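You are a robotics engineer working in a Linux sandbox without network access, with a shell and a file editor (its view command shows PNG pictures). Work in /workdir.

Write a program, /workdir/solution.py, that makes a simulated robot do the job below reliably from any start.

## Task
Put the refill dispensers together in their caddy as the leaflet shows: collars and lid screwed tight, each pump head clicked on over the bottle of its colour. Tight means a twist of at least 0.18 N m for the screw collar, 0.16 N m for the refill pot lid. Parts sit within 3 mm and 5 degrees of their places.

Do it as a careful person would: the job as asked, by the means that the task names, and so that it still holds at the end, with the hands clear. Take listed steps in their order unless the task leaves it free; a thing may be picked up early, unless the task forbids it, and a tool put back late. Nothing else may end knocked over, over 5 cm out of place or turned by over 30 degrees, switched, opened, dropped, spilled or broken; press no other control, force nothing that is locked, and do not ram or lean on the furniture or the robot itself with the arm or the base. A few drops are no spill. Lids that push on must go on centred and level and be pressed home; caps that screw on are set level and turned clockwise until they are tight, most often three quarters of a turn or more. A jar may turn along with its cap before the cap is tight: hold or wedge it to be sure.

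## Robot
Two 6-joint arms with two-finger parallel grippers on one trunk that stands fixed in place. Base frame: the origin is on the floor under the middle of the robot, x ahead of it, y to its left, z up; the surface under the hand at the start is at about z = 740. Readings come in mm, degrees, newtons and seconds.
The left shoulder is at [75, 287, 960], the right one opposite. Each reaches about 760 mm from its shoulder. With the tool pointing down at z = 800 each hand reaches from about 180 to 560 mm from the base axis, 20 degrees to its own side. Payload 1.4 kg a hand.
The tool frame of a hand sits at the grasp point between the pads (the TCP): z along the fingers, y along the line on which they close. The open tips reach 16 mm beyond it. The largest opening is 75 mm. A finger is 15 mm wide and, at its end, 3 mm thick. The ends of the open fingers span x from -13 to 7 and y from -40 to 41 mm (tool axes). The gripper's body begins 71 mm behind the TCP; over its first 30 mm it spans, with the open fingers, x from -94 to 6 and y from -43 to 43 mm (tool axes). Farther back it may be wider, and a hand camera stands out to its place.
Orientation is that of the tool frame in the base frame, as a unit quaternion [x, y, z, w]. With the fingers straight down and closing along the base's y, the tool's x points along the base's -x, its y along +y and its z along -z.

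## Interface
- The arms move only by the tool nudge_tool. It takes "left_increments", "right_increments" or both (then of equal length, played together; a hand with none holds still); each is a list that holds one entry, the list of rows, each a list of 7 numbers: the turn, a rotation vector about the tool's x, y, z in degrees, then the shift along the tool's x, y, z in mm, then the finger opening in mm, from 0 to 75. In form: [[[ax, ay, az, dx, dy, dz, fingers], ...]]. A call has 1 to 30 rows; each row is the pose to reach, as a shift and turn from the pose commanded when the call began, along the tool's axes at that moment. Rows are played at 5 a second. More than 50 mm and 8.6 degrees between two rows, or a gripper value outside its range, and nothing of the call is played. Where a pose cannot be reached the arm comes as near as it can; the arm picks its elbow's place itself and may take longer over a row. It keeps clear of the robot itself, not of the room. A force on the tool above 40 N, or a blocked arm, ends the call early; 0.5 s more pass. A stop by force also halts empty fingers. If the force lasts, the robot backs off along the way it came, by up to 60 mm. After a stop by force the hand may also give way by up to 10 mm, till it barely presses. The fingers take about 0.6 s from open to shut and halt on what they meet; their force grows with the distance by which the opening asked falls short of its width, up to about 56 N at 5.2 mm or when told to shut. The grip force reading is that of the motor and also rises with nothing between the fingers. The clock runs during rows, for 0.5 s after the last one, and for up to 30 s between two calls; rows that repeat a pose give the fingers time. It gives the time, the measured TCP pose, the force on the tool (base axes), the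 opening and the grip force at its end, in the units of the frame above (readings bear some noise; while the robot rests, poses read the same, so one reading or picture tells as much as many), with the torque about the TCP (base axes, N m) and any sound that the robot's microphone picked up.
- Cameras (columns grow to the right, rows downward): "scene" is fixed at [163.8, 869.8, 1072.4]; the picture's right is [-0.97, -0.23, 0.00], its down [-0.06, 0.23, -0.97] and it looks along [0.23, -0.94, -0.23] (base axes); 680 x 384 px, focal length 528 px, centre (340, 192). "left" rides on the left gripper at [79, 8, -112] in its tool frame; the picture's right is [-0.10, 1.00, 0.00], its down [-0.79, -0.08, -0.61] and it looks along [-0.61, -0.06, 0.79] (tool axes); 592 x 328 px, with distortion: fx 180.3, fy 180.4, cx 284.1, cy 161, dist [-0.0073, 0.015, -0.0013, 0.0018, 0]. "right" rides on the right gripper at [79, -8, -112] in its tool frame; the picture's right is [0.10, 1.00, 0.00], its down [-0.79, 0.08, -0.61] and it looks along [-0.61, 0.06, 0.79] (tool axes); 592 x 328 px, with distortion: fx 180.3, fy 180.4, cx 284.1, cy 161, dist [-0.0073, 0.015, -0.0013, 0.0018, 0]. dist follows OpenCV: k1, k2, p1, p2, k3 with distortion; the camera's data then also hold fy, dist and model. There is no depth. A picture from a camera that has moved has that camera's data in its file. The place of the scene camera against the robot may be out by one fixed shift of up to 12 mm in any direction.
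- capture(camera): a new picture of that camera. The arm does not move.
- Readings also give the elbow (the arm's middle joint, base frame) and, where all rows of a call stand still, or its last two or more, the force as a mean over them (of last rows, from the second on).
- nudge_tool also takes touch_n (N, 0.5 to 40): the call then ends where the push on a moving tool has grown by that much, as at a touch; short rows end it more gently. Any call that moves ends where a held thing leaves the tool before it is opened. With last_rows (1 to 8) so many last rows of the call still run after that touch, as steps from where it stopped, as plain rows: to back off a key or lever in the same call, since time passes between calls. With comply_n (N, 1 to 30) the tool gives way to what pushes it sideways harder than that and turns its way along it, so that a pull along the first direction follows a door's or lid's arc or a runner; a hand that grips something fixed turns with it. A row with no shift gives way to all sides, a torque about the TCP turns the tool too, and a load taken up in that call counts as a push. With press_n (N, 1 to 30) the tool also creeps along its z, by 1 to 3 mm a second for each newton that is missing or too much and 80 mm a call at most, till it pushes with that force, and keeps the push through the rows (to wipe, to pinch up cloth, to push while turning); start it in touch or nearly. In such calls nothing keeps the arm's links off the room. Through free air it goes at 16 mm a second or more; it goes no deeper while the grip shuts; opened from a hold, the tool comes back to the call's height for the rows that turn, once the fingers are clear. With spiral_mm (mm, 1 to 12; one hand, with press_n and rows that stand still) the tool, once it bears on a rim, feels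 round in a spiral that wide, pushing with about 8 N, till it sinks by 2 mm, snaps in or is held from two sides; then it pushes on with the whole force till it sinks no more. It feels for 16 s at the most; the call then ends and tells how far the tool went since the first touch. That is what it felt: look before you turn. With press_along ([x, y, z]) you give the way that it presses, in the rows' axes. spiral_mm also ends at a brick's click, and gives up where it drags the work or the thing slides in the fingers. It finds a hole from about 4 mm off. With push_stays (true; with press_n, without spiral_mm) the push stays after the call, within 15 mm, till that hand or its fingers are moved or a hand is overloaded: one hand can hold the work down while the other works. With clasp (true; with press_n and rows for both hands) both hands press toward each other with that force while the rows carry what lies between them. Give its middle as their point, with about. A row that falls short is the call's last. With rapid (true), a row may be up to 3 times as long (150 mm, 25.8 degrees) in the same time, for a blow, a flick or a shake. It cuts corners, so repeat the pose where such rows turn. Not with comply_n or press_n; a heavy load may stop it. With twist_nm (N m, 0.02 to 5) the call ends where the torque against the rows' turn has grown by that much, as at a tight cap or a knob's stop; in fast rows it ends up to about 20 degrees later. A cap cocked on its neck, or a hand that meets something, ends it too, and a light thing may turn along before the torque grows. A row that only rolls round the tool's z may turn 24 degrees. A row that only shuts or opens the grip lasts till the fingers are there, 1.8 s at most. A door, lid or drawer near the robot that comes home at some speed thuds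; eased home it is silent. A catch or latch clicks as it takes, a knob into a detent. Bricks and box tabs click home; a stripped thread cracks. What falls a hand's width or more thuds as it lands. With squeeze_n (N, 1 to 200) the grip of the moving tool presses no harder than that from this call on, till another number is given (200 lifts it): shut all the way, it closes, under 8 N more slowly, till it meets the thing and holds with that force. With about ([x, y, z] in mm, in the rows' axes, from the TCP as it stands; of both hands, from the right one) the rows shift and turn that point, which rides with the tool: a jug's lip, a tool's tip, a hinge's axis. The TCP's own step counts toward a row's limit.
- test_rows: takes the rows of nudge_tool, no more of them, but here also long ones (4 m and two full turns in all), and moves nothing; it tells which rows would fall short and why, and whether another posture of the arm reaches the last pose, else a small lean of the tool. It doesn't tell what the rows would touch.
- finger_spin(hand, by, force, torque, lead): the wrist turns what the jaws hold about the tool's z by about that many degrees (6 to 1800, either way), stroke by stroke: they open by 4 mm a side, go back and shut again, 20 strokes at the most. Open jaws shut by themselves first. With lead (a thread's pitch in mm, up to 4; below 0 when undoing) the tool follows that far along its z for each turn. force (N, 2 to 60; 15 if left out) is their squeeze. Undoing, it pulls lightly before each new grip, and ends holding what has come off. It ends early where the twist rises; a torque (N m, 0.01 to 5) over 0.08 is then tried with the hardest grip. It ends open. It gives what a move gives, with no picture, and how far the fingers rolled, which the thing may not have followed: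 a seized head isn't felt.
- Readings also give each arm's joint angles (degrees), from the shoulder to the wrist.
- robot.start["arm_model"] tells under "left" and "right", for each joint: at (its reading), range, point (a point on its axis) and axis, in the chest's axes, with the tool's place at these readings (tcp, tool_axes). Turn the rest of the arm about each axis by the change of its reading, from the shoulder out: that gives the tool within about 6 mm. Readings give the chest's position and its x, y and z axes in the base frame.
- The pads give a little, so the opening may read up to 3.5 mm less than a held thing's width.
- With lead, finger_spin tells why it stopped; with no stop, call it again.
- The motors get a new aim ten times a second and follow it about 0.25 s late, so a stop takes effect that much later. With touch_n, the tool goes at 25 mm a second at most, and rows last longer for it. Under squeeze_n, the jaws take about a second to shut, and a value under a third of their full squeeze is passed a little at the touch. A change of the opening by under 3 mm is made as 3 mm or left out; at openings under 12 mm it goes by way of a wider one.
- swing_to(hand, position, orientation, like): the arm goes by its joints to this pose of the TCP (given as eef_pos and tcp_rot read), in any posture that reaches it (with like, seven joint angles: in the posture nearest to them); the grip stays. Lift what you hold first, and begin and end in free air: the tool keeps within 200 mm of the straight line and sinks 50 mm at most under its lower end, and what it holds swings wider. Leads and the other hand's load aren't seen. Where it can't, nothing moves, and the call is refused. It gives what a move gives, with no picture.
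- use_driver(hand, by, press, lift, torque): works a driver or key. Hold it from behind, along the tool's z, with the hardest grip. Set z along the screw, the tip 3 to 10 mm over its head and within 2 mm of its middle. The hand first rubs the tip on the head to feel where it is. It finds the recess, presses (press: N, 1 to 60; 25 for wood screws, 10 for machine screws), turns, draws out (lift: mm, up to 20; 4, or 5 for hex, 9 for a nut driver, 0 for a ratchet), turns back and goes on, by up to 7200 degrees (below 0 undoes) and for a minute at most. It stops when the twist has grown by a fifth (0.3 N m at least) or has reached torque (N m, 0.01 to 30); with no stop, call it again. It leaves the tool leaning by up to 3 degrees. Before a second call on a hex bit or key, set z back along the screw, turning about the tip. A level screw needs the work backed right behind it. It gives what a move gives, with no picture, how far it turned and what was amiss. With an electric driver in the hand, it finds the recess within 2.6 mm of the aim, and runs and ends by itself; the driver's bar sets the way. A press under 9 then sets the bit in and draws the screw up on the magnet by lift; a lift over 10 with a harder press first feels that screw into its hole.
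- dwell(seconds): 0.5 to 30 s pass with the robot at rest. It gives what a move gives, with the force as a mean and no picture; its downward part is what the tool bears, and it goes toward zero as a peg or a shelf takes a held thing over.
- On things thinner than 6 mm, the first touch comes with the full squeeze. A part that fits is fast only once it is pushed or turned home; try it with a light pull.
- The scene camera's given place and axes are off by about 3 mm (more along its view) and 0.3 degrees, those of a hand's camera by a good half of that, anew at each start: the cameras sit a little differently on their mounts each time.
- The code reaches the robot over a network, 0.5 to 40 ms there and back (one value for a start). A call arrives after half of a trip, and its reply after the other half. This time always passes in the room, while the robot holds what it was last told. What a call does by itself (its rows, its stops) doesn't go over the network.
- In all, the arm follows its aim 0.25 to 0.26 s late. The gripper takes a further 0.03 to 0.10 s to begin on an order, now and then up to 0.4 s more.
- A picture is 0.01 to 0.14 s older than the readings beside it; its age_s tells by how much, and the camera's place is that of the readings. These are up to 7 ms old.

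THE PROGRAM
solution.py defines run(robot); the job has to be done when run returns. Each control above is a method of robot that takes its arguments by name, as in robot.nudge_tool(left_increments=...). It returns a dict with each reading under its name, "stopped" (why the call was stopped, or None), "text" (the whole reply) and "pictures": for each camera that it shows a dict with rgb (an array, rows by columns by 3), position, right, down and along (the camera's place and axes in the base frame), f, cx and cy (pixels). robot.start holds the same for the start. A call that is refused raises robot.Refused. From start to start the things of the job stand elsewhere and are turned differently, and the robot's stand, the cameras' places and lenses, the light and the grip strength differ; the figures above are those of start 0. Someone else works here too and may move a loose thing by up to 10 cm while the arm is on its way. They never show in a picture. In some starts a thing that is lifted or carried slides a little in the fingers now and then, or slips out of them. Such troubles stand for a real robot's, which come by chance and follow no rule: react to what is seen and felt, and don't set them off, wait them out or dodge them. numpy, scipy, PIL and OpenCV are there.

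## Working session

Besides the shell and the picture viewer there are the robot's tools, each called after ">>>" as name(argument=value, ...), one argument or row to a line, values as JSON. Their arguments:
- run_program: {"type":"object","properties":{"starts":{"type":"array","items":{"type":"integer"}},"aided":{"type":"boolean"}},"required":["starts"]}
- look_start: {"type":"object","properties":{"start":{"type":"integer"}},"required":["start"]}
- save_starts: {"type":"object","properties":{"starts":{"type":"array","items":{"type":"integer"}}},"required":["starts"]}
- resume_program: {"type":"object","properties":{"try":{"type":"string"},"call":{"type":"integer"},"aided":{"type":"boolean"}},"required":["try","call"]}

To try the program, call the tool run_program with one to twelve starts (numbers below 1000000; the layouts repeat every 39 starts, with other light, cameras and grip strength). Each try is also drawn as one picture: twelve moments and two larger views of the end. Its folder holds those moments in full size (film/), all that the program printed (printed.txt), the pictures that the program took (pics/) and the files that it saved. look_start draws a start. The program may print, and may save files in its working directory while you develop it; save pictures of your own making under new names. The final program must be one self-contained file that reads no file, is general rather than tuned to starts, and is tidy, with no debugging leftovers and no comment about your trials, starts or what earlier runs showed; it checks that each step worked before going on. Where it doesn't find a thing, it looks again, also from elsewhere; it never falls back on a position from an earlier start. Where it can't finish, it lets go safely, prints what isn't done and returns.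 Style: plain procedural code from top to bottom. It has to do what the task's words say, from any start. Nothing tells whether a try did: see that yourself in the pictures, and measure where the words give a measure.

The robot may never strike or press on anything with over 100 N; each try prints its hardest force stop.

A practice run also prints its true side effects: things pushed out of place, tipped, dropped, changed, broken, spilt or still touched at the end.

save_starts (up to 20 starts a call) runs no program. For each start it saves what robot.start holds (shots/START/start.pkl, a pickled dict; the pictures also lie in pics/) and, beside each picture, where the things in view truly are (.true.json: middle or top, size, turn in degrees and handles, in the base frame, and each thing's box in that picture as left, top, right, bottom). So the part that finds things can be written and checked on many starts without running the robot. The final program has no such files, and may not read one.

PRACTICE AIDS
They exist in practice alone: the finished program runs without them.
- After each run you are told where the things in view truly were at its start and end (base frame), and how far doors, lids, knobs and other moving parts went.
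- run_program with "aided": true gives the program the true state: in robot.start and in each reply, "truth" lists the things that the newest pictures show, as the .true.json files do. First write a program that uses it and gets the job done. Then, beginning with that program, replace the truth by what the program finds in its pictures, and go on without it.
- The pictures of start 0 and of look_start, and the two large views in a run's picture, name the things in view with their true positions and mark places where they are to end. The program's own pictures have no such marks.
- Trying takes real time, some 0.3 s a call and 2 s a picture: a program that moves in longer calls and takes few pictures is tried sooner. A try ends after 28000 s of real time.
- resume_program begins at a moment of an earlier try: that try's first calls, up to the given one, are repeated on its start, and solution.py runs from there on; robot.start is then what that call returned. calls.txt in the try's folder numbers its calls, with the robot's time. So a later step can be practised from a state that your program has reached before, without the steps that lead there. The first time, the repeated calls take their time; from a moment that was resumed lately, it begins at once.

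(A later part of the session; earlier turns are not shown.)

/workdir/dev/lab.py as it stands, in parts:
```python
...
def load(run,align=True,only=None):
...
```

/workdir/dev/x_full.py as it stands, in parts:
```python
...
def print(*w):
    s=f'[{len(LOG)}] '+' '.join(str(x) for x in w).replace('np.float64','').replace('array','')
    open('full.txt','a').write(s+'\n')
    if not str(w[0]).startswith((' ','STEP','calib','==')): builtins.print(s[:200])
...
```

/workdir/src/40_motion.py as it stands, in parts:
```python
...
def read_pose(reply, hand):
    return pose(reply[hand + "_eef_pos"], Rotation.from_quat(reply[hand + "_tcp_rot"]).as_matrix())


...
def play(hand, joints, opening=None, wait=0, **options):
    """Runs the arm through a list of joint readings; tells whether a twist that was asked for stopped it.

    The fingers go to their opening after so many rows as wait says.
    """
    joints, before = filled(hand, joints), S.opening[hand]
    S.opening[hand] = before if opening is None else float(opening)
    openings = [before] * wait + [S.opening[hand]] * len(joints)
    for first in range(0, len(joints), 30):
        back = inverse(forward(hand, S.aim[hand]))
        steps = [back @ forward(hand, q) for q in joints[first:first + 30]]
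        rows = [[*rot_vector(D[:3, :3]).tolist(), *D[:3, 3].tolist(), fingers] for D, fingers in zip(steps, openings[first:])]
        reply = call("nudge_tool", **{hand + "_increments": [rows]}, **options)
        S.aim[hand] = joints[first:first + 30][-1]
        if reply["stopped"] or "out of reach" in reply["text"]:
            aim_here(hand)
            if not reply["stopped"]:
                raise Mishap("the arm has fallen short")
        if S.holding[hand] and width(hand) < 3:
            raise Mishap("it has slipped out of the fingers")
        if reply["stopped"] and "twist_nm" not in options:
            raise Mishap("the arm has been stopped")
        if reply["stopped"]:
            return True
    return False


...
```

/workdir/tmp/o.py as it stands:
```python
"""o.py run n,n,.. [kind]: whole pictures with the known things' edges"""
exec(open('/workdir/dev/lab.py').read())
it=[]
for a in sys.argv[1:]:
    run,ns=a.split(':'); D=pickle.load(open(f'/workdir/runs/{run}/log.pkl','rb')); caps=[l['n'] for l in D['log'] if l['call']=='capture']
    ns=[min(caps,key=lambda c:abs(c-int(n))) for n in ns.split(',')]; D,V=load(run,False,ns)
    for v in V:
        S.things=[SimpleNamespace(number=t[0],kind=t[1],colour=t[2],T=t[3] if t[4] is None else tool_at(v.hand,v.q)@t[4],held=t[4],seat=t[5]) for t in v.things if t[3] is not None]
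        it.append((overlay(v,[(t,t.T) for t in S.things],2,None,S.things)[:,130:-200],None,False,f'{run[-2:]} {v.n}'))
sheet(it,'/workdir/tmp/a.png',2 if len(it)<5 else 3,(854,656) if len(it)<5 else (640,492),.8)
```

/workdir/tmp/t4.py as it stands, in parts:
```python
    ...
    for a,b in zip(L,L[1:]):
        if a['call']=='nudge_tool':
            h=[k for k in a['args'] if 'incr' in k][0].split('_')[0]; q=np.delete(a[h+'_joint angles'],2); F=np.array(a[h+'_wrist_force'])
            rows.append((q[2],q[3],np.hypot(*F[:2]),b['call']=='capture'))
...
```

>>> run_program(
  starts=[39,42,44,49,54,55,65,69],
  aided=true,
)

```text
start 39: the program ran to its end; ended at 1608 s after 847 calls; force stops 0; side effects: none; picture: runs/029_start39/film.png
truly, at the start (base frame, mm): bottle caddy middle [355.0, 92.0, 755.0], turned 122.0 degrees; cleanser dispenser middle [424.0, 272.0, 796.0], turned -136.0 degrees; pump insert middle [412.0, -140.0, 812.0], turned -86.0 degrees; toner dispenser middle [410.0, 415.0, 795.0], turned -90.0 degrees; pump insert middle [417.0, -209.0, 812.0], turned -86.0 degrees; lotion dispenser middle [518.0, 269.0, 787.0], turned -94.0 degrees; pump insert middle [421.0, -279.0, 812.0], turned -86.0 degrees; refill pot middle [299.0, 331.0, 776.0], turned -112.0 degrees; screw collar middle [342.0, -144.0, 756.0], turned -86.0 degrees; pump head middle [351.0, -293.0, 757.0], turned -136.0 degrees; screw collar middle [526.0, -303.0, 748.0], turned -88.0 degrees; pump head middle [348.0, -232.0, 757.0], turned 159.0 degrees; screw collar middle [513.0, -156.0, 748.0], turned -93.0 degrees; pump head middle [246.0, -131.0, 757.0], turned -86.0 degrees; refill pot lid middle [430.0, 351.0, 756.0], turned -168.0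 degrees; pump board middle [352.0, -214.0, 789.0], turned -86.0 degrees
truly, at the end (base frame, mm): bottle caddy middle [323.0, 58.0, 755.0], turned 88.0 degrees; cleanser dispenser middle [320.0, -35.0, 795.0], turned -93.0 degrees; pump insert middle [320.0, -35.0, 816.0], turned -90.0 degrees; toner dispenser middle [321.0, 27.0, 795.0], turned 178.0 degrees; pump insert middle [321.0, 27.0, 816.0], turned -96.0 degrees; lotion dispenser middle [324.0, 89.0, 795.0], turned 179.0 degrees; pump insert middle [324.0, 89.0, 816.0], turned -59.0 degrees; refill pot middle [326.0, 151.0, 776.0], turned -94.0 degrees; screw collar middle [320.0, -35.0, 838.0], turned 94.0 degrees; pump head middle [329.0, -35.0, 871.0], turned 89.0 degrees; screw collar middle [324.0, 89.0, 838.0], turned -118.0 degrees; pump head middle [329.0, 26.0, 871.0], turned 88.0 degrees; screw collar middle [321.0, 27.0, 838.0], turned 153.0 degrees; pump head middle [333.0, 88.0, 871.0], turned 88.0 degrees; refill pot lid middle [326.0, 151.0, 801.0], turned 37.0 degrees; bottle board middle [365.0, 350.0, 745.0], turned -90.0 degrees
[499] a collar on the blue bottle: the caddy is not where it was
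[687] the lid on the pot: it is not where it was
[738] the lid on the pot: the caddy is not where it was
[847] All done.

start 42: the program ran to its end; ended at 730 s after 385 calls; force stops 0; side effects: none; picture: runs/029_start42/film.png
truly, at the start (base frame, mm): bottle caddy middle [406.0, 44.0, 755.0], turned 10.0 degrees; cleanser dispenser middle [505.0, 281.0, 795.0], turned 166.0 degrees; pump insert middle [480.0, -135.0, 812.0], turned -90.0 degrees; toner dispenser middle [437.0, 420.0, 795.0], turned -109.0 degrees; pump insert middle [480.0, -205.0, 812.0], turned -90.0 degrees; lotion dispenser middle [478.0, 357.0, 795.0], turned -80.0 degrees; pump insert middle [480.0, -275.0, 812.0], turned -90.0 degrees; refill pot middle [383.0, 381.0, 776.0], turned -80.0 degrees; screw collar middle [410.0, -135.0, 756.0], turned -90.0 degrees; pump head middle [531.0, -217.0, 749.0], turned -94.0 degrees; screw collar middle [567.0, -296.0, 748.0], turned 175.0 degrees; pump head middle [338.0, -210.0, 757.0], turned -162.0 degrees; screw collar middle [397.0, -297.0, 756.0], turned 79.0 degrees; pump head middle [303.0, -91.0, 749.0], turned 82.0 degrees; refill pot lid middle [412.0, 321.0, 756.0], turned -107.0 degrees; bottle board middle [434.0, 349.0, 745.0], turned -80.0 degrees
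truly, at the end (base frame, mm): bottle caddy middle [308.0, 79.0, 755.0], turned 91.0 degrees; cleanser dispenser middle [310.0, -13.0, 795.0], turned -179.0 degrees; pump insert middle [308.0, 112.0, 816.0], turned -88.0 degrees; toner dispenser middle [309.0, 48.0, 795.0], turned 91.0 degrees; pump insert middle [309.0, 49.0, 816.0], turned -83.0 degrees; lotion dispenser middle [308.0, 111.0, 795.0], turned -179.0 degrees; pump insert middle [311.0, -14.0, 816.0], turned -74.0 degrees; refill pot middle [307.0, 173.0, 776.0], turned 1.0 degrees; screw collar middle [410.0, -135.0, 756.0], turned -90.0 degrees; screw collar middle [567.0, -296.0, 748.0], turned 175.0 degrees; pump head middle [338.0, -210.0, 757.0], turned -162.0 degrees; screw collar middle [481.0, -245.0, 756.0], turned 86.0 degrees; pump head middle [303.0, -91.0, 749.0], turned 82.0 degrees; refill pot lid middle [412.0, 321.0, 756.0], turned -107.0 degrees; bottle board middle [434.0, 349.0, 745.0], turned -80.0 degrees; pump board middle [415.0, -205.0, 789.0], turned -90.0 degrees
[347] a collar on the green bottle: it is not where it was
[358] a collar on the green bottle: no grip takes it there
[364] a collar on the green bottle: no grip takes it there
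[370] a collar on the green bottle: no grip takes it there
[376] a collar on the green bottle: no grip takes it there
[382] a collar on the green bottle: no grip takes it there
[385] Not done: a collar on the green bottle; a collar on the blue bottle; a collar on the pink bottle; the green head on its bottle; the blue head on its bottle; the pink head on its bottle; the lid

start 44: the program ran to its end; ended at 1808 s after 926 calls; force stops 1, the hardest at 40 N; side effects: none; picture: runs/029_start44/film.png
truly, at the start (base frame, mm): bottle caddy middle [443.0, 62.0, 755.0], turned -95.0 degrees; cleanser dispenser middle [460.0, 285.0, 795.0], turned -90.0 degrees; pump insert middle [480.0, -135.0, 812.0], turned -90.0 degrees; toner dispenser middle [460.0, 415.0, 795.0], turned -90.0 degrees; pump insert middle [480.0, -205.0, 812.0], turned -90.0 degrees; lotion dispenser middle [571.0, 306.0, 787.0], turned 39.0 degrees; pump insert middle [480.0, -275.0, 812.0], turned -90.0 degrees; refill pot middle [389.0, 383.0, 776.0], turned 100.0 degrees; screw collar middle [410.0, -135.0, 756.0], turned -90.0 degrees; pump head middle [375.0, -203.0, 757.0], turned 147.0 degrees; screw collar middle [435.0, -201.0, 756.0], turned -96.0 degrees; pump head middle [347.0, -275.0, 757.0], turned -90.0 degrees; screw collar middle [423.0, -284.0, 756.0], turned 42.0 degrees; pump head middle [303.0, -174.0, 749.0], turned 61.0 degrees; refill pot lid middle [541.0, 226.0, 748.0], turned -99.0 degrees; pump board middle [415.0, -205.0, 789.0], turned -90.0 degrees
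truly, at the end (base frame, mm): bottle caddy middle [322.0, 62.0, 755.0], turned 80.0 degrees; cleanser dispenser middle [306.0, -30.0, 795.0], turned -101.0 degrees; pump insert middle [327.0, 92.0, 816.0], turned -83.0 degrees; toner dispenser middle [316.0, 31.0, 795.0], turned 169.0 degrees; pump insert middle [316.0, 31.0, 816.0], turned -102.0 degrees; lotion dispenser middle [327.0, 92.0, 795.0], turned -101.0 degrees; pump insert middle [305.0, -31.0, 816.0], turned -87.0 degrees; refill pot middle [337.0, 153.0, 776.0], turned -11.0 degrees; screw collar middle [306.0, -30.0, 838.0], turned 134.0 degrees; pump head middle [314.0, -32.0, 871.0], turned 79.0 degrees; screw collar middle [327.0, 92.0, 838.0], turned -60.0 degrees; pump head middle [325.0, 30.0, 871.0], turned 80.0 degrees; screw collar middle [316.0, 31.0, 838.0], turned -83.0 degrees; pump head middle [335.0, 90.0, 871.0], turned 80.0 degrees; refill pot lid middle [337.0, 153.0, 801.0], turned 21.0 degrees; bottle board middle [415.0, 350.0, 745.0], turned -90.0 degrees
[628] the pink head on its bottle: the hand does not get down to it
[644] the pink head on its bottle: the arm has been stopped
[718] the lid on the pot: the hand does not get down to it
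[731] the lid on the pot: the hand does not get down to it
[744] the lid on the pot: the hand does not get down to it
[758] the lid on the pot: the hand does not get down to it
[771] the lid on the pot: the hand does not get down to it
[926] All done.

start 49: the program ran to its end; ended at 1541 s after 779 calls; force stops 0; side effects: none; picture: runs/029_start49/film.png
truly, at the start (base frame, mm): bottle caddy middle [464.0, -113.0, 755.0], turned 14.0 degrees; cleanser dispenser middle [508.0, 120.0, 795.0], turned -94.0 degrees; pump insert middle [530.0, -285.0, 812.0], turned -90.0 degrees; toner dispenser middle [510.0, 265.0, 795.0], turned -90.0 degrees; pump insert middle [530.0, -355.0, 812.0], turned -90.0 degrees; lotion dispenser middle [614.0, 145.0, 787.0], turned 1.0 degrees; pump insert middle [530.0, -425.0, 812.0], turned -90.0 degrees; refill pot middle [420.0, 240.0, 776.0], turned -90.0 degrees; screw collar middle [460.0, -285.0, 756.0], turned -90.0 degrees; pump head middle [381.0, -356.0, 757.0], turned -145.0 degrees; screw collar middle [460.0, -355.0, 756.0], turned -90.0 degrees; pump head middle [463.0, -406.0, 757.0], turned 23.0 degrees; screw collar middle [619.0, -371.0, 748.0], turned 129.0 degrees; pump head middle [375.0, -283.0, 757.0], turned 172.0 degrees; refill pot lid middle [420.0, 160.0, 756.0], turned -90.0 degrees; bottle board middle [465.0, 200.0, 745.0], turned -90.0 degrees
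truly, at the end (base frame, mm): bottle caddy middle [318.0, 4.0, 755.0], turned 101.0 degrees; cleanser dispenser middle [336.0, -87.0, 795.0], turned -79.0 degrees; pump insert middle [313.0, 35.0, 816.0], turned -75.0 degrees; toner dispenser middle [324.0, -26.0, 795.0], turned -170.0 degrees; pump insert middle [324.0, -26.0, 816.0], turned -67.0 degrees; lotion dispenser middle [312.0, 35.0, 795.0], turned -80.0 degrees; pump insert middle [336.0, -86.0, 816.0], turned -57.0 degrees; refill pot middle [300.0, 95.0, 776.0], turned 9.0 degrees; screw collar middle [324.0, -26.0, 838.0], turned 156.0 degrees; pump head middle [344.0, -85.0, 871.0], turned 100.0 degrees; screw collar middle [336.0, -87.0, 838.0], turned 15.0 degrees; pump head middle [332.0, -24.0, 871.0], turned 102.0 degrees; screw collar middle [312.0, 35.0, 838.0], turned -121.0 degrees; pump head middle [321.0, 37.0, 871.0], turned 101.0 degrees; refill pot lid middle [300.0, 95.0, 801.0], turned 154.0 degrees; pump board middle [465.0, -355.0, 789.0], turned -90.0 degrees
[779] All done.

start 54: the program ran to its end; ended at 2240 s after 1228 calls; force stops 0; side effects: none; picture: runs/029_start54/film.png
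truly, at the start (base frame, mm): bottle caddy middle [401.0, 36.0, 755.0], turned -16.0 degrees; cleanser dispenser middle [355.0, 243.0, 795.0], turned -102.0 degrees; pump insert middle [480.0, -185.0, 812.0], turned -90.0 degrees; toner dispenser middle [460.0, 365.0, 795.0], turned -90.0 degrees; pump insert middle [480.0, -255.0, 812.0], turned -90.0 degrees; lotion dispenser middle [572.0, 338.0, 787.0], turned -150.0 degrees; pump insert middle [480.0, -325.0, 812.0], turned -90.0 degrees; refill pot middle [341.0, 325.0, 776.0], turned -92.0 degrees; screw collar middle [429.0, -174.0, 756.0], turned -36.0 degrees; pump head middle [398.0, -333.0, 757.0], turned 146.0 degrees; screw collar middle [339.0, -347.0, 756.0], turned 79.0 degrees; pump head middle [560.0, -354.0, 749.0], turned 144.0 degrees; screw collar middle [428.0, -248.0, 756.0], turned 75.0 degrees; pump head middle [377.0, -187.0, 757.0], turned 24.0 degrees; refill pot lid middle [401.0, 320.0, 756.0], turned -92.0 degrees; pump board middle [415.0, -255.0, 789.0], turned -90.0 degrees
truly, at the end (base frame, mm): bottle caddy middle [321.0, 19.0, 755.0], turned 90.0 degrees; cleanser dispenser middle [321.0, -74.0, 795.0], turned -91.0 degrees; pump insert middle [321.0, 50.0, 816.0], turned -84.0 degrees; toner dispenser middle [322.0, -12.0, 795.0], turned -180.0 degrees; pump insert middle [322.0, -13.0, 816.0], turned -76.0 degrees; lotion dispenser middle [321.0, 50.0, 795.0], turned 89.0 degrees; pump insert middle [321.0, -74.0, 816.0], turned -75.0 degrees; refill pot middle [320.0, 112.0, 776.0], turned -91.0 degrees; screw collar middle [321.0, 50.0, 838.0], turned -9.0 degrees; pump head middle [330.0, -74.0, 871.0], turned 89.0 degrees; screw collar middle [321.0, -74.0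, 838.0], turned 69.0 degrees; pump head middle [330.0, -13.0, 871.0], turned 90.0 degrees; screw collar middle [322.0, -12.0, 838.0], turned -96.0 degrees; pump head middle [329.0, 50.0, 871.0], turned 90.0 degrees; refill pot lid middle [320.0, 112.0, 801.0], turned 109.0 degrees; pump board middle [415.0, -255.0, 789.0], turned -90.0 degrees
[746] the blue head on its bottle: it does not go in
[966] the blue head on its bottle: it does not go in
[1018] the blue head on its bottle: the hand does not get down to it
[1131] the lid on the pot: the hand does not get down to it
[1228] All done.

start 55: the program ran to its end; ended at 1842 s after 913 calls; force stops 0; side effects: none; picture: runs/029_start55/film.png
truly, at the start (base frame, mm): bottle caddy middle [432.0, 40.0, 755.0], turned 149.0 degrees; cleanser dispenser middle [441.0, 281.0, 795.0], turned 95.0 degrees; pump insert middle [480.0, -135.0, 812.0], turned -90.0 degrees; toner dispenser middle [460.0, 415.0, 795.0], turned -90.0 degrees; pump insert middle [480.0, -205.0, 812.0], turned -90.0 degrees; lotion dispenser middle [361.0, 323.0, 795.0], turned 161.0 degrees; pump insert middle [480.0, -275.0, 812.0], turned -90.0 degrees; refill pot middle [370.0, 390.0, 776.0], turned -90.0 degrees; screw collar middle [410.0, -135.0, 756.0], turned -90.0 degrees; pump head middle [554.0, -194.0, 749.0], turned -11.0 degrees; screw collar middle [435.0, -185.0, 756.0], turned 1.0 degrees; pump head middle [336.0, -260.0, 757.0], turned -112.0 degrees; screw collar middle [420.0, -259.0, 756.0], turned -121.0 degrees; pump head middle [267.0, -195.0, 747.0], turned -103.0 degrees; refill pot lid middle [563.0, 299.0, 748.0], turned -74.0 degrees; pump board middle [415.0, -205.0, 789.0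], turned -90.0 degrees
truly, at the end (base frame, mm): bottle caddy middle [300.0, 61.0, 755.0], turned 90.0 degrees; cleanser dispenser middle [300.0, -32.0, 795.0], turned 89.0 degrees; pump insert middle [300.0, 91.0, 816.0], turned -94.0 degrees; toner dispenser middle [300.0, 30.0, 795.0], turned 179.0 degrees; pump insert middle [300.0, 30.0, 816.0], turned -89.0 degrees; lotion dispenser middle [300.0, 92.0, 795.0], turned 88.0 degrees; pump insert middle [300.0, -33.0, 816.0], turned -77.0 degrees; refill pot middle [300.0, 154.0, 776.0], turned 180.0 degrees; screw collar middle [300.0, -32.0, 838.0], turned 130.0 degrees; pump head middle [309.0, -33.0, 871.0], turned 91.0 degrees; screw collar middle [300.0, 92.0, 838.0], turned 41.0 degrees; pump head middle [308.0, 29.0, 871.0], turned 89.0 degrees; screw collar middle [300.0, 30.0, 838.0], turned -82.0 degrees; pump head middle [276.0, -213.0, 747.0], turned -92.0 degrees; refill pot lid middle [563.0, 299.0, 748.0], turned -74.0 degrees; bottle board middle [415.0, 350.0, 745.0], turned -90.0 degrees
[276] the blue bottle into its pocket: it does not go in
[822] the pink head on its bottle: the fingers shut to 16 mm instead of 35 mm
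[840] the pink head on its bottle: the fingers shut to 16 mm instead of 35 mm
[860] the pink head on its bottle: the fingers shut to 16 mm instead of 35 mm
[879] the pink head on its bottle: the fingers shut to 16 mm instead of 35 mm
[894] the pink head on its bottle: something is in the way
[910] the pink head on its bottle: something is in the way
[913] Not done: the pink head on its bottle; the lid on the pot

start 65: the program ran to its end; ended at 142 s after 69 calls; force stops 0; side effects: none; picture: runs/029_start65/film.png
truly, at the start (base frame, mm): bottle caddy middle [470.0, 69.0, 755.0], turned -26.0 degrees; cleanser dispenser middle [526.0, 265.0, 795.0], turned -99.0 degrees; pump insert middle [530.0, -135.0, 812.0], turned -90.0 degrees; toner dispenser middle [470.0, 415.0, 795.0], turned 144.0 degrees; pump insert middle [530.0, -205.0, 812.0], turned -90.0 degrees; lotion dispenser middle [471.0, 259.0, 795.0], turned 174.0 degrees; pump insert middle [530.0, -275.0, 812.0], turned -90.0 degrees; refill pot middle [434.0, 345.0, 776.0], turned -22.0 degrees; screw collar middle [460.0, -135.0, 756.0], turned -90.0 degrees; pump head middle [385.0, -192.0, 757.0], turned -9.0 degrees; screw collar middle [624.0, -180.0, 748.0], turned -145.0 degrees; pump head middle [430.0, -232.0, 757.0], turned -138.0 degrees; screw collar middle [625.0, -281.0, 748.0], turned 32.0 degrees; pump head middle [503.0, -353.0, 747.0], turned 6.0 degrees; refill pot lid middle [410.0, 282.0, 756.0], turned -85.0 degrees; bottle board middle [491.0, 336.0, 745.0], turned -99.0 degrees
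truly, at the end (base frame, mm): bottle caddy middle [470.0, 69.0, 755.0], turned -26.0 degrees; cleanser dispenser middle [526.0, 265.0, 795.0], turned -99.0 degrees; pump insert middle [530.0, -135.0, 812.0], turned -90.0 degrees; toner dispenser middle [470.0, 415.0, 795.0], turned 144.0 degrees; lotion dispenser middle [471.0, 259.0, 795.0], turned 174.0 degrees; pump insert middle [530.0, -275.0, 812.0], turned -90.0 degrees; refill pot middle [434.0, 345.0, 776.0], turned -22.0 degrees; screw collar middle [460.0, -135.0, 756.0], turned -90.0 degrees; pump head middle [385.0, -192.0, 757.0], turned -9.0 degrees; screw collar middle [624.0, -180.0, 748.0], turned -145.0 degrees; pump head middle [430.0, -232.0, 757.0], turned -138.0 degrees; screw collar middle [625.0, -281.0, 748.0], turned 32.0 degrees; pump head middle [503.0, -353.0, 747.0], turned 6.0 degrees; refill pot lid middle [410.0, 282.0, 756.0], turned -85.0 degrees; bottle board middle [491.0, 336.0, 745.0], turned -99.0 degrees; pump board middle [465.0, -205.0, 789.0], turned -90.0 degrees
[61] the caddy to a handy place: there is no free way
[63] the caddy to a handy place: there is no free way
[64] the caddy to a handy place: there is no free way
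[65] the caddy to a handy place: there is no free way
[66] the caddy to a handy place: there is no free way
[67] the caddy to a handy place: there is no free way
[69] Not done: the gold pot into its pocket; the green bottle into its pocket; the blue bottle into its pocket; the pink bottle into its pocket; an insert into the green bottle; an insert into the blu

start 69: the program ran to its end; ended at 1030 s after 590 calls; force stops 0; side effects: none; picture: runs/029_start69/film.png
truly, at the start (base frame, mm): bottle caddy middle [502.0, -14.0, 755.0], turned -90.0 degrees; cleanser dispenser middle [494.0, 221.0, 795.0], turned 161.0 degrees; pump insert middle [530.0, -235.0, 812.0], turned -90.0 degrees; toner dispenser middle [501.0, 332.0, 795.0], turned 13.0 degrees; pump insert middle [530.0, -305.0, 812.0], turned -90.0 degrees; lotion dispenser middle [604.0, 194.0, 787.0], turned 40.0 degrees; pump insert middle [530.0, -375.0, 812.0], turned -90.0 degrees; refill pot middle [407.0, 228.0, 776.0], turned -149.0 degrees; screw collar middle [474.0, -224.0, 756.0], turned -91.0 degrees; pump head middle [397.0, -267.0, 757.0], turned 48.0 degrees; screw collar middle [472.0, -287.0, 756.0], turned -117.0 degrees; pump head middle [620.0, -291.0, 749.0], turned -60.0 degrees; screw collar middle [627.0, -372.0, 748.0], turned -2.0 degrees; pump head middle [346.0, -283.0, 749.0], turned 177.0 degrees; refill pot lid middle [410.0, 116.0, 748.0], turned 165.0 degrees; pump board middle [465.0, -305.0, 789.0], turned -90.0 degrees
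truly, at the end (base frame, mm): bottle caddy middle [315.0, -26.0, 755.0], turned 92.0 degrees; cleanser dispenser middle [318.0, -119.0, 795.0], turned -178.0 degrees; pump insert middle [530.0, -234.0, 812.0], turned -90.0 degrees; toner dispenser middle [316.0, -57.0, 795.0], turned -88.0 degrees; pump insert middle [530.0, -304.0, 812.0], turned -90.0 degrees; lotion dispenser middle [314.0, 6.0, 795.0], turned 2.0 degrees; pump insert middle [319.0, -119.0, 816.0], turned -72.0 degrees; refill pot middle [311.0, 68.0, 776.0], turned -88.0 degrees; screw collar middle [474.0, -224.0, 756.0], turned -91.0 degrees; pump head middle [397.0, -266.0, 757.0], turned 48.0 degrees; screw collar middle [472.0, -287.0, 756.0], turned -117.0 degrees; pump head middle [620.0, -291.0, 749.0], turned -60.0 degrees; screw collar middle [627.0, -372.0, 748.0], turned -2.0 degrees; pump head middle [346.0, -283.0, 749.0], turned 177.0 degrees; refill pot lid middle [410.0, 116.0, 748.0], turned 165.0 degrees; pump board middle [465.0, -305.0, 789.0], turned -90.0 degrees
[433] an insert into the blue bottle: it is not to be seen
[463] an insert into the blue bottle: it is not to be seen
[497] an insert into the blue bottle: it is not to be seen
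[527] an insert into the blue bottle: it is not to be seen
[557] an insert into the blue bottle: it is not to be seen
[587] an insert into the blue bottle: it is not to be seen
[590] Not done: an insert into the blue bottle; an insert into the pink bottle; a collar on the green bottle; a collar on the blue bottle; a collar on the pink bottle; the green head on its bottle; th
```

```bash
cd /workdir; export OMP_NUM_THREADS=1 OPENBLAS_NUM_THREADS=1; cat > dev/calls.py <<'E'
"""calls.py run first last [-q] [-c names]: readings of the calls"""
import sys,pickle,numpy as np
np.set_printoptions(precision=1,suppress=True,linewidth=200)
D=pickle.load(open(f'/workdir/runs/{sys.argv[1]}/log.pkl','rb'))
for l in D['log'][int(sys.argv[2])-1:int(sys.argv[3])]:
    if l['call']=='capture':
        if '-c' in sys.argv: print(l['n'],'capture',[(t['name'][-8:],t['centre'],t['yaw'],t['tilt']) for t in l.get('truth') or [] if any(k in t['name'] for k in sys.argv[sys.argv.index('-c')+1].split(','))])
        continue
    if l['call']=='nudge_tool': h=[k for k in l['args'] if 'incr' in k][0].split('_')[0]; r=np.array(l['args'][h+'_increments'][0])
    else: h=l['args'].get('hand','right'); r=[l['call']]
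    print(l['n'],h[0],len(r),r[-1],'|',np.array(l[h+'_eef_pos']),np.array(l[h+'_wrist_force']),l[h+'_width'],np.delete(l[h+'_joint angles'],2).round() if '-q' in sys.argv else '',[x[:230] for x in l['text'].split('\n') if not x.startswith(('time','left_','right_','chest')) and 'allow a turn' not in x] or '')
E
cat > tmp/f.py <<'E'
"""f.py run a b: the log lines of these calls"""
import sys,re
for l in open(f'/workdir/runs/{sys.argv[1]}/full.txt'):
    m=re.match(r'\[(\d+)\]',l)
    if m and int(sys.argv[2])<=int(m[1])<=int(sys.argv[3]): print(re.sub(r'\s+',' ',l)[:int(sys.argv[4]) if len(sys.argv)>4 else 170])
E
python3 tmp/f.py 029_start65 55 64;  python3 dev/calls.py 029_start65 55 63 -q; echo; python3 tmp/f.py 029_start69 355 433 | cut -c1-130
```

```text
[58] calibration ['r', 'r', 'r', 'r', 'l', 'l', 'r', 'l', 'l', 'l', 'l', 'l', 'l', 'l', 'l', 'l', 'l', 'r', 'r', 'r', 'r', 'r', 'r'] [1.03 1.84 1.16 0.72 0.36 1.06 1.22 0
[58] find bottle green [(0.65, 0.62, [535.0, 277.0], 0), (0.61, 0.62, [536.0, 276.0], 0), (0.52, 0.62, [536.0, 277.0], 0), (0.51, 0.62, [537.0, 276.0], 0), (0.49, 0.62, [
[58] find bottle blue [(0.87, 0.83, [476.0, 426.0], 0), (0.88, 0.82, [476.0, 426.0], 0), (0.76, 0.83, [476.0, 426.0], 0), (0.76, 0.82, [476.0, 426.0], 0), (0.67, 0.82, [4
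[58] find bottle pink [(0.86, 0.93, [481.0, 268.0], 0), (0.85, 0.93, [481.0, 270.0], 0), (0.7, 0.93, [482.0, 268.0], 0), (0.67, 0.93, [482.0, 269.0], 0), (0.63, 0.93, [48
[58] find pot gold [(0.75, 0.8, [443.0, 355.0], 0), (0.7, 0.81, [443.0, 355.0], 0), (0.68, 0.81, [444.0, 355.0], 0), (0.62, 0.8, [446.0, 355.0], 0), (0.59, 0.81, [446.0, 
[58] find lid gold [(0.76, 0.88, [419.0, 292.0], 0), (0.47, 0.88, [418.0, 292.0], 180), (0.5, 0.65, [641.0, -264.0], 0), (0.46, 0.65, [638.0, -260.0], 180), (0.28, 0.53, 
[58] find collar gold [(0.94, 0.88, [644.0, -271.0], 0), (0.85, 0.88, [478.0, -125.0], 0), (0.7, 0.88, [645.0, -271.0], 180), (0.48, 0.88, [483.0, -125.0], 180), (0.47, 0
[58] find collar gold [(0.85, 0.88, [478.0, -125.0], 0), (0.91, 0.78, [642.0, -169.0], 0), (0.71, 0.78, [642.0, -167.0], 180), (0.48, 0.88, [483.0, -125.0], 180), (0.47, 
[58] find collar gold [(0.91, 0.78, [642.0, -169.0], 0), (0.71, 0.78, [642.0, -167.0], 180), (0.58, 0.68, [635.0, -149.0], 90)] 
[58] find head green [(0.82, 0.84, [406.0, -177.0], 0), (0.64, 0.82, [412.0, -174.0], 180), (0.64, 0.79, [415.0, -173.0], 90), (0.62, 0.79, [399.0, -171.0], 90)] 
[58] find head blue [(0.88, 0.86, [457.0, -230.0], 0), (0.72, 0.79, [464.0, -229.0], 90), (0.66, 0.8, [451.0, -237.0], 90), (0.59, 0.82, [455.0, -230.0], 180)] 
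[58] find head pink [(0.77, 0.72, [518.0, -336.0], 90), (0.61, 0.64, [515.0, -346.0], 0), (0.6, 0.69, [514.0, -346.0], 180), (0.56, 0.66, [514.0, -355.0], 90), (0.36, 0.5
[58] == checkpoint 58 the caddy to a handy place 34 
[58] STEP the caddy to a handy place 
[60] refit caddy 150 0.98 -0.001 [ 0.46 1.09 -0.08 -0. -0.03 0.08] 
[61] travel lacks inf 
[61] the caddy to a handy place: there is no free way 
[63] travel lacks inf 
[63] the caddy to a handy place: there is no free way 
[64] travel lacks inf 
[64] the caddy to a handy place: there is no free way 
56 r 14 [ 30.6  24.  -34.3 -55.3  41.5  49.6  75. ] | [430.3  37.2 912.1] [1.9 2.5 0.5] 75.0 [ 49.  49.  53.  65.  99. -49.] 
58 r 27 [ -12.3   22.6  109.4  356.   147.2 -152.7   75. ] | [ 299.7 -343.6 1004.3] [ 2.5 -0.1  0.6] 75.0 [-10.   8.  92.  85.  92.   3.] 
59 l 17 [   3.4  -11.6   37.8  -94.  -273.8  113.9   75. ] | [438.7  81.8 884.6] [-9.   4.7 -1.6] 75.0 [30. 39. 73. 57. 89.  0.] 
61 l 17 [  -3.5   11.6  -37.6  214.5  157.1 -159.8   75. ] | [311.3 336.1 997.4] [1.7 0.3 0.5] 75.0 [-8.  7. 93. 81. 90.  0.] 
62 r 2 [ 0.2  0.  -0.4 -1.7  0.8  0.9 75. ] | [ 299.1 -343.3 1004.2] [ 0.9 -1.   0.4] 75.0 [-10.   8.  92.  85.  92.   3.] 
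63 r 3 [ 0.  -0.1 -0.1  0.4  0.2 -9.9 75. ] | [ 299.8 -343.6 1013.3] [-1.7 -0.6 -2.1] 75.0 [-10.   8.  90.  87.  92.   3.] 

[355] refit caddy 332 0.85 0.002 [-0.55 -0.19 0.24 0.05 0.17 -0.08] 
[355] refit bottle 110 0.94 0.008 [0.3 0.31 0. 0. 0.02 0.23] 
[355] refit bottle 110 0.94 0.008 [-0.05 0.07 0.09 -0. 0.04 0.18] 
[355] seat True [-0.05 0.07 0.09 -0. 0.04 0.18] 
[355] == checkpoint 355 an insert into the green bottle 44 
[355] STEP an insert into the green bottle 
[358] refit rack 94 0.88 -0.001 [-0.6 0.91 -0.62 -0.04 -0.01 -0.11] 
[358] refit insert 84 0.86 -0.011 [ 0.08 -0.14 0.14 0.05 -0.02 0. ] 
[358] plan insert white [ 517.48 -391.51 812.19] 0 -92 77 201 [((0.7), 'right', (75, (15.0), 0), (270, (15.0), 0), ([ 313.44, -128
[360] refit rack 97 0.94 -0.0 [-0.52 -1.13 -0.57 -0.04 -0.09 0.11] 
[360] refit insert 71 0.87 -0.006 [ 0.15 -0.17 0.1 0.02 -0.02 -0. ] 
[362] refit rack 95 0.95 -0.0 [ 0.17 -0.03 -0.01 0.01 -0.04 -0. ] 
[362] refit insert 74 0.92 -0.002 [ 0.19 -0.24 0.17 0.09 -0.03 0. ] 
[366] refit insert 43 1.0 -0.015 [ 0.41 0.86 0.28 -0.11 0.05 -0. ] 
[366] shut 10.7 [-0.52 0.89 -0.39 0.16 0.01 0.03] 
[369] refit caddy 508 0.83 0.001 [ 0.81 1.31 0.06 -0.01 0.13 0.06] 
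[376] load insert 192 0.86 -0.002 [-0.18 0.21 -0.28 0.04 -0.11 0.03] 10.7 
[376] refit caddy 503 0.81 0.001 [-0.49 -0.2 0.04 -0.03 0.1 0.03] 
[376] refit bottle 105 0.86 0.008 [ 0.02 0.14 0.01 -0. 0.04 -0.59] 
[380] refit caddy 479 0.84 -0.001 [-0. 0.49 -0.07 -0.03 0.05 -0.09] 
[380] refit bottle 109 0.79 0.007 [-0.05 0.42 0.01 -0.01 0.02 -0.45] 
[386] hover [ 0.68 0.13 35.78 -0. -0.08 0.04] 
[387] touch [-2.03 -1.51 29.74 -0.22 0.25 0.03] 
[388] wiggle [-4.02 -2.59 27.54 -0.48 0.74 0.14] 
[389] down [-6.41 -4.11 18.39 -0.34 0.61 -0.03] 
[390] down [-1.29 -1.46 14.87 0.48 -0.84 -0.03] 
[394] refit caddy 444 0.91 0.001 [-0.29 -0.18 0.12 -0.05 -0. -0. ] 
[394] refit bottle 72 0.94 0.005 [-0.12 -0.03 0. -0.01 0.01 0.22] 
[394] refit insert 60 0.93 0.007 [ 0.02 -0.08 1.16 0.15 -0.24 0. ] 
[394] seat True [ 0.02 -0.08 1.16 0.15 -0.24 0. ] 
[394] == checkpoint 394 an insert into the blue bottle 46 
[394] STEP an insert into the blue bottle 
[396] refit rack 95 0.9 -0.001 [ 6.07 -2.28 -1.97 -0.01 -0.17 0.11] 
[396] refit insert 85 0.29 -0.023 [-0.13 0.29 -0.26 -0.05 -0.01 -0. ] 
[396] find insert white [] 
[396] find insert white [(0.54, 0.93, [577.0, -298.0], 84), (0.32, 0.79, [656.0, -314.0], 84), (0.45, 0.52, [665.0, -173.0], 84), 
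[400] find insert white [] 
[404] find insert white [(0.54, 0.88, [793.0, -330.0], 84), (0.4, 0.49, [670.0, -127.0], 84), (0.49, 0.07, [577.0, -292.0], 84)] 
[408] find insert white [] 
[420] find insert white [(0.5, 0.58, [675.0, 17.0], 84)] 
[433] find insert white [(0.34, 0.58, [779.0, -305.0], 84), (0.37, 0.48, [666.0, -136.0], 84)] 
[433] an insert into the blue bottle: it is not to be seen 
```

```bash
cd /workdir; export OMP_NUM_THREADS=1 OPENBLAS_NUM_THREADS=1; rm -f tmp/a.png; python3 tmp/o.py 029_start69:358,396,435,465 | tail -5; python3 tmp/f.py 029_start69 434 437 | cut -c1-130;  python3 tmp/f.py 029_start69 464 468 | cut -c1-130; python3 dev/calls.py 029_start69 395 396 -q -c insert,board; python3 dev/calls.py 029_start69 356 358 -q -c insert,board
```

```text
[437] refit caddy 338 0.83 0.003 [-0.3 -0.81 0.28 0.04 -0.04 -0.16] 
[467] refit caddy 337 0.84 0.002 [-0. 0.14 0.25 0.03 -0.01 0. ] 
395 r 13 [   3.9  -23.4    1.3 -137.5 -185.8   27.9   75. ] | [ 457.3 -294.4  916.6] [5.2 0.6 1.7] 74.8 [  1.   4. 123.  11.  91.   3.] 
396 capture [('p insert', [530.0, -234.0, 812.0], -90.0, 0), ('p insert', [530.0, -304.0, 812.0], -90.0, 0), ('p insert', [319.0, -119.0, 816.0], -72.0, 0), ('mp board', [465.0, -305.0, 789.0], -90.0, 0)]
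356 l 26 [ -20.3   18.6  -98.3  257.7    1.4 -263.4   51.1] | [306.4 350.5 996.2] [ 1.1  0.2 -1.3] 51.0 [-12.   7.  94.  82.  90.  -0.] 
357 r 12 [  -0.6  -38.6    1.5 -126.7    1.7   88.6   75. ] | [ 460.4 -354.6  914.1] [ 2.5 -0.1  0.2] 75.0 [ -8.   6. 121.  11.  91.   2.] 
358 capture [('p insert', [530.0, -235.0, 812.0], -90.0, 0), ('p insert', [530.0, -305.0, 812.0], -90.0, 0), ('p insert', [530.0, -375.0, 812.0], -90.0, 0), ('mp board', [465.0, -305.0, 789.0], -90.0, 0)]
```

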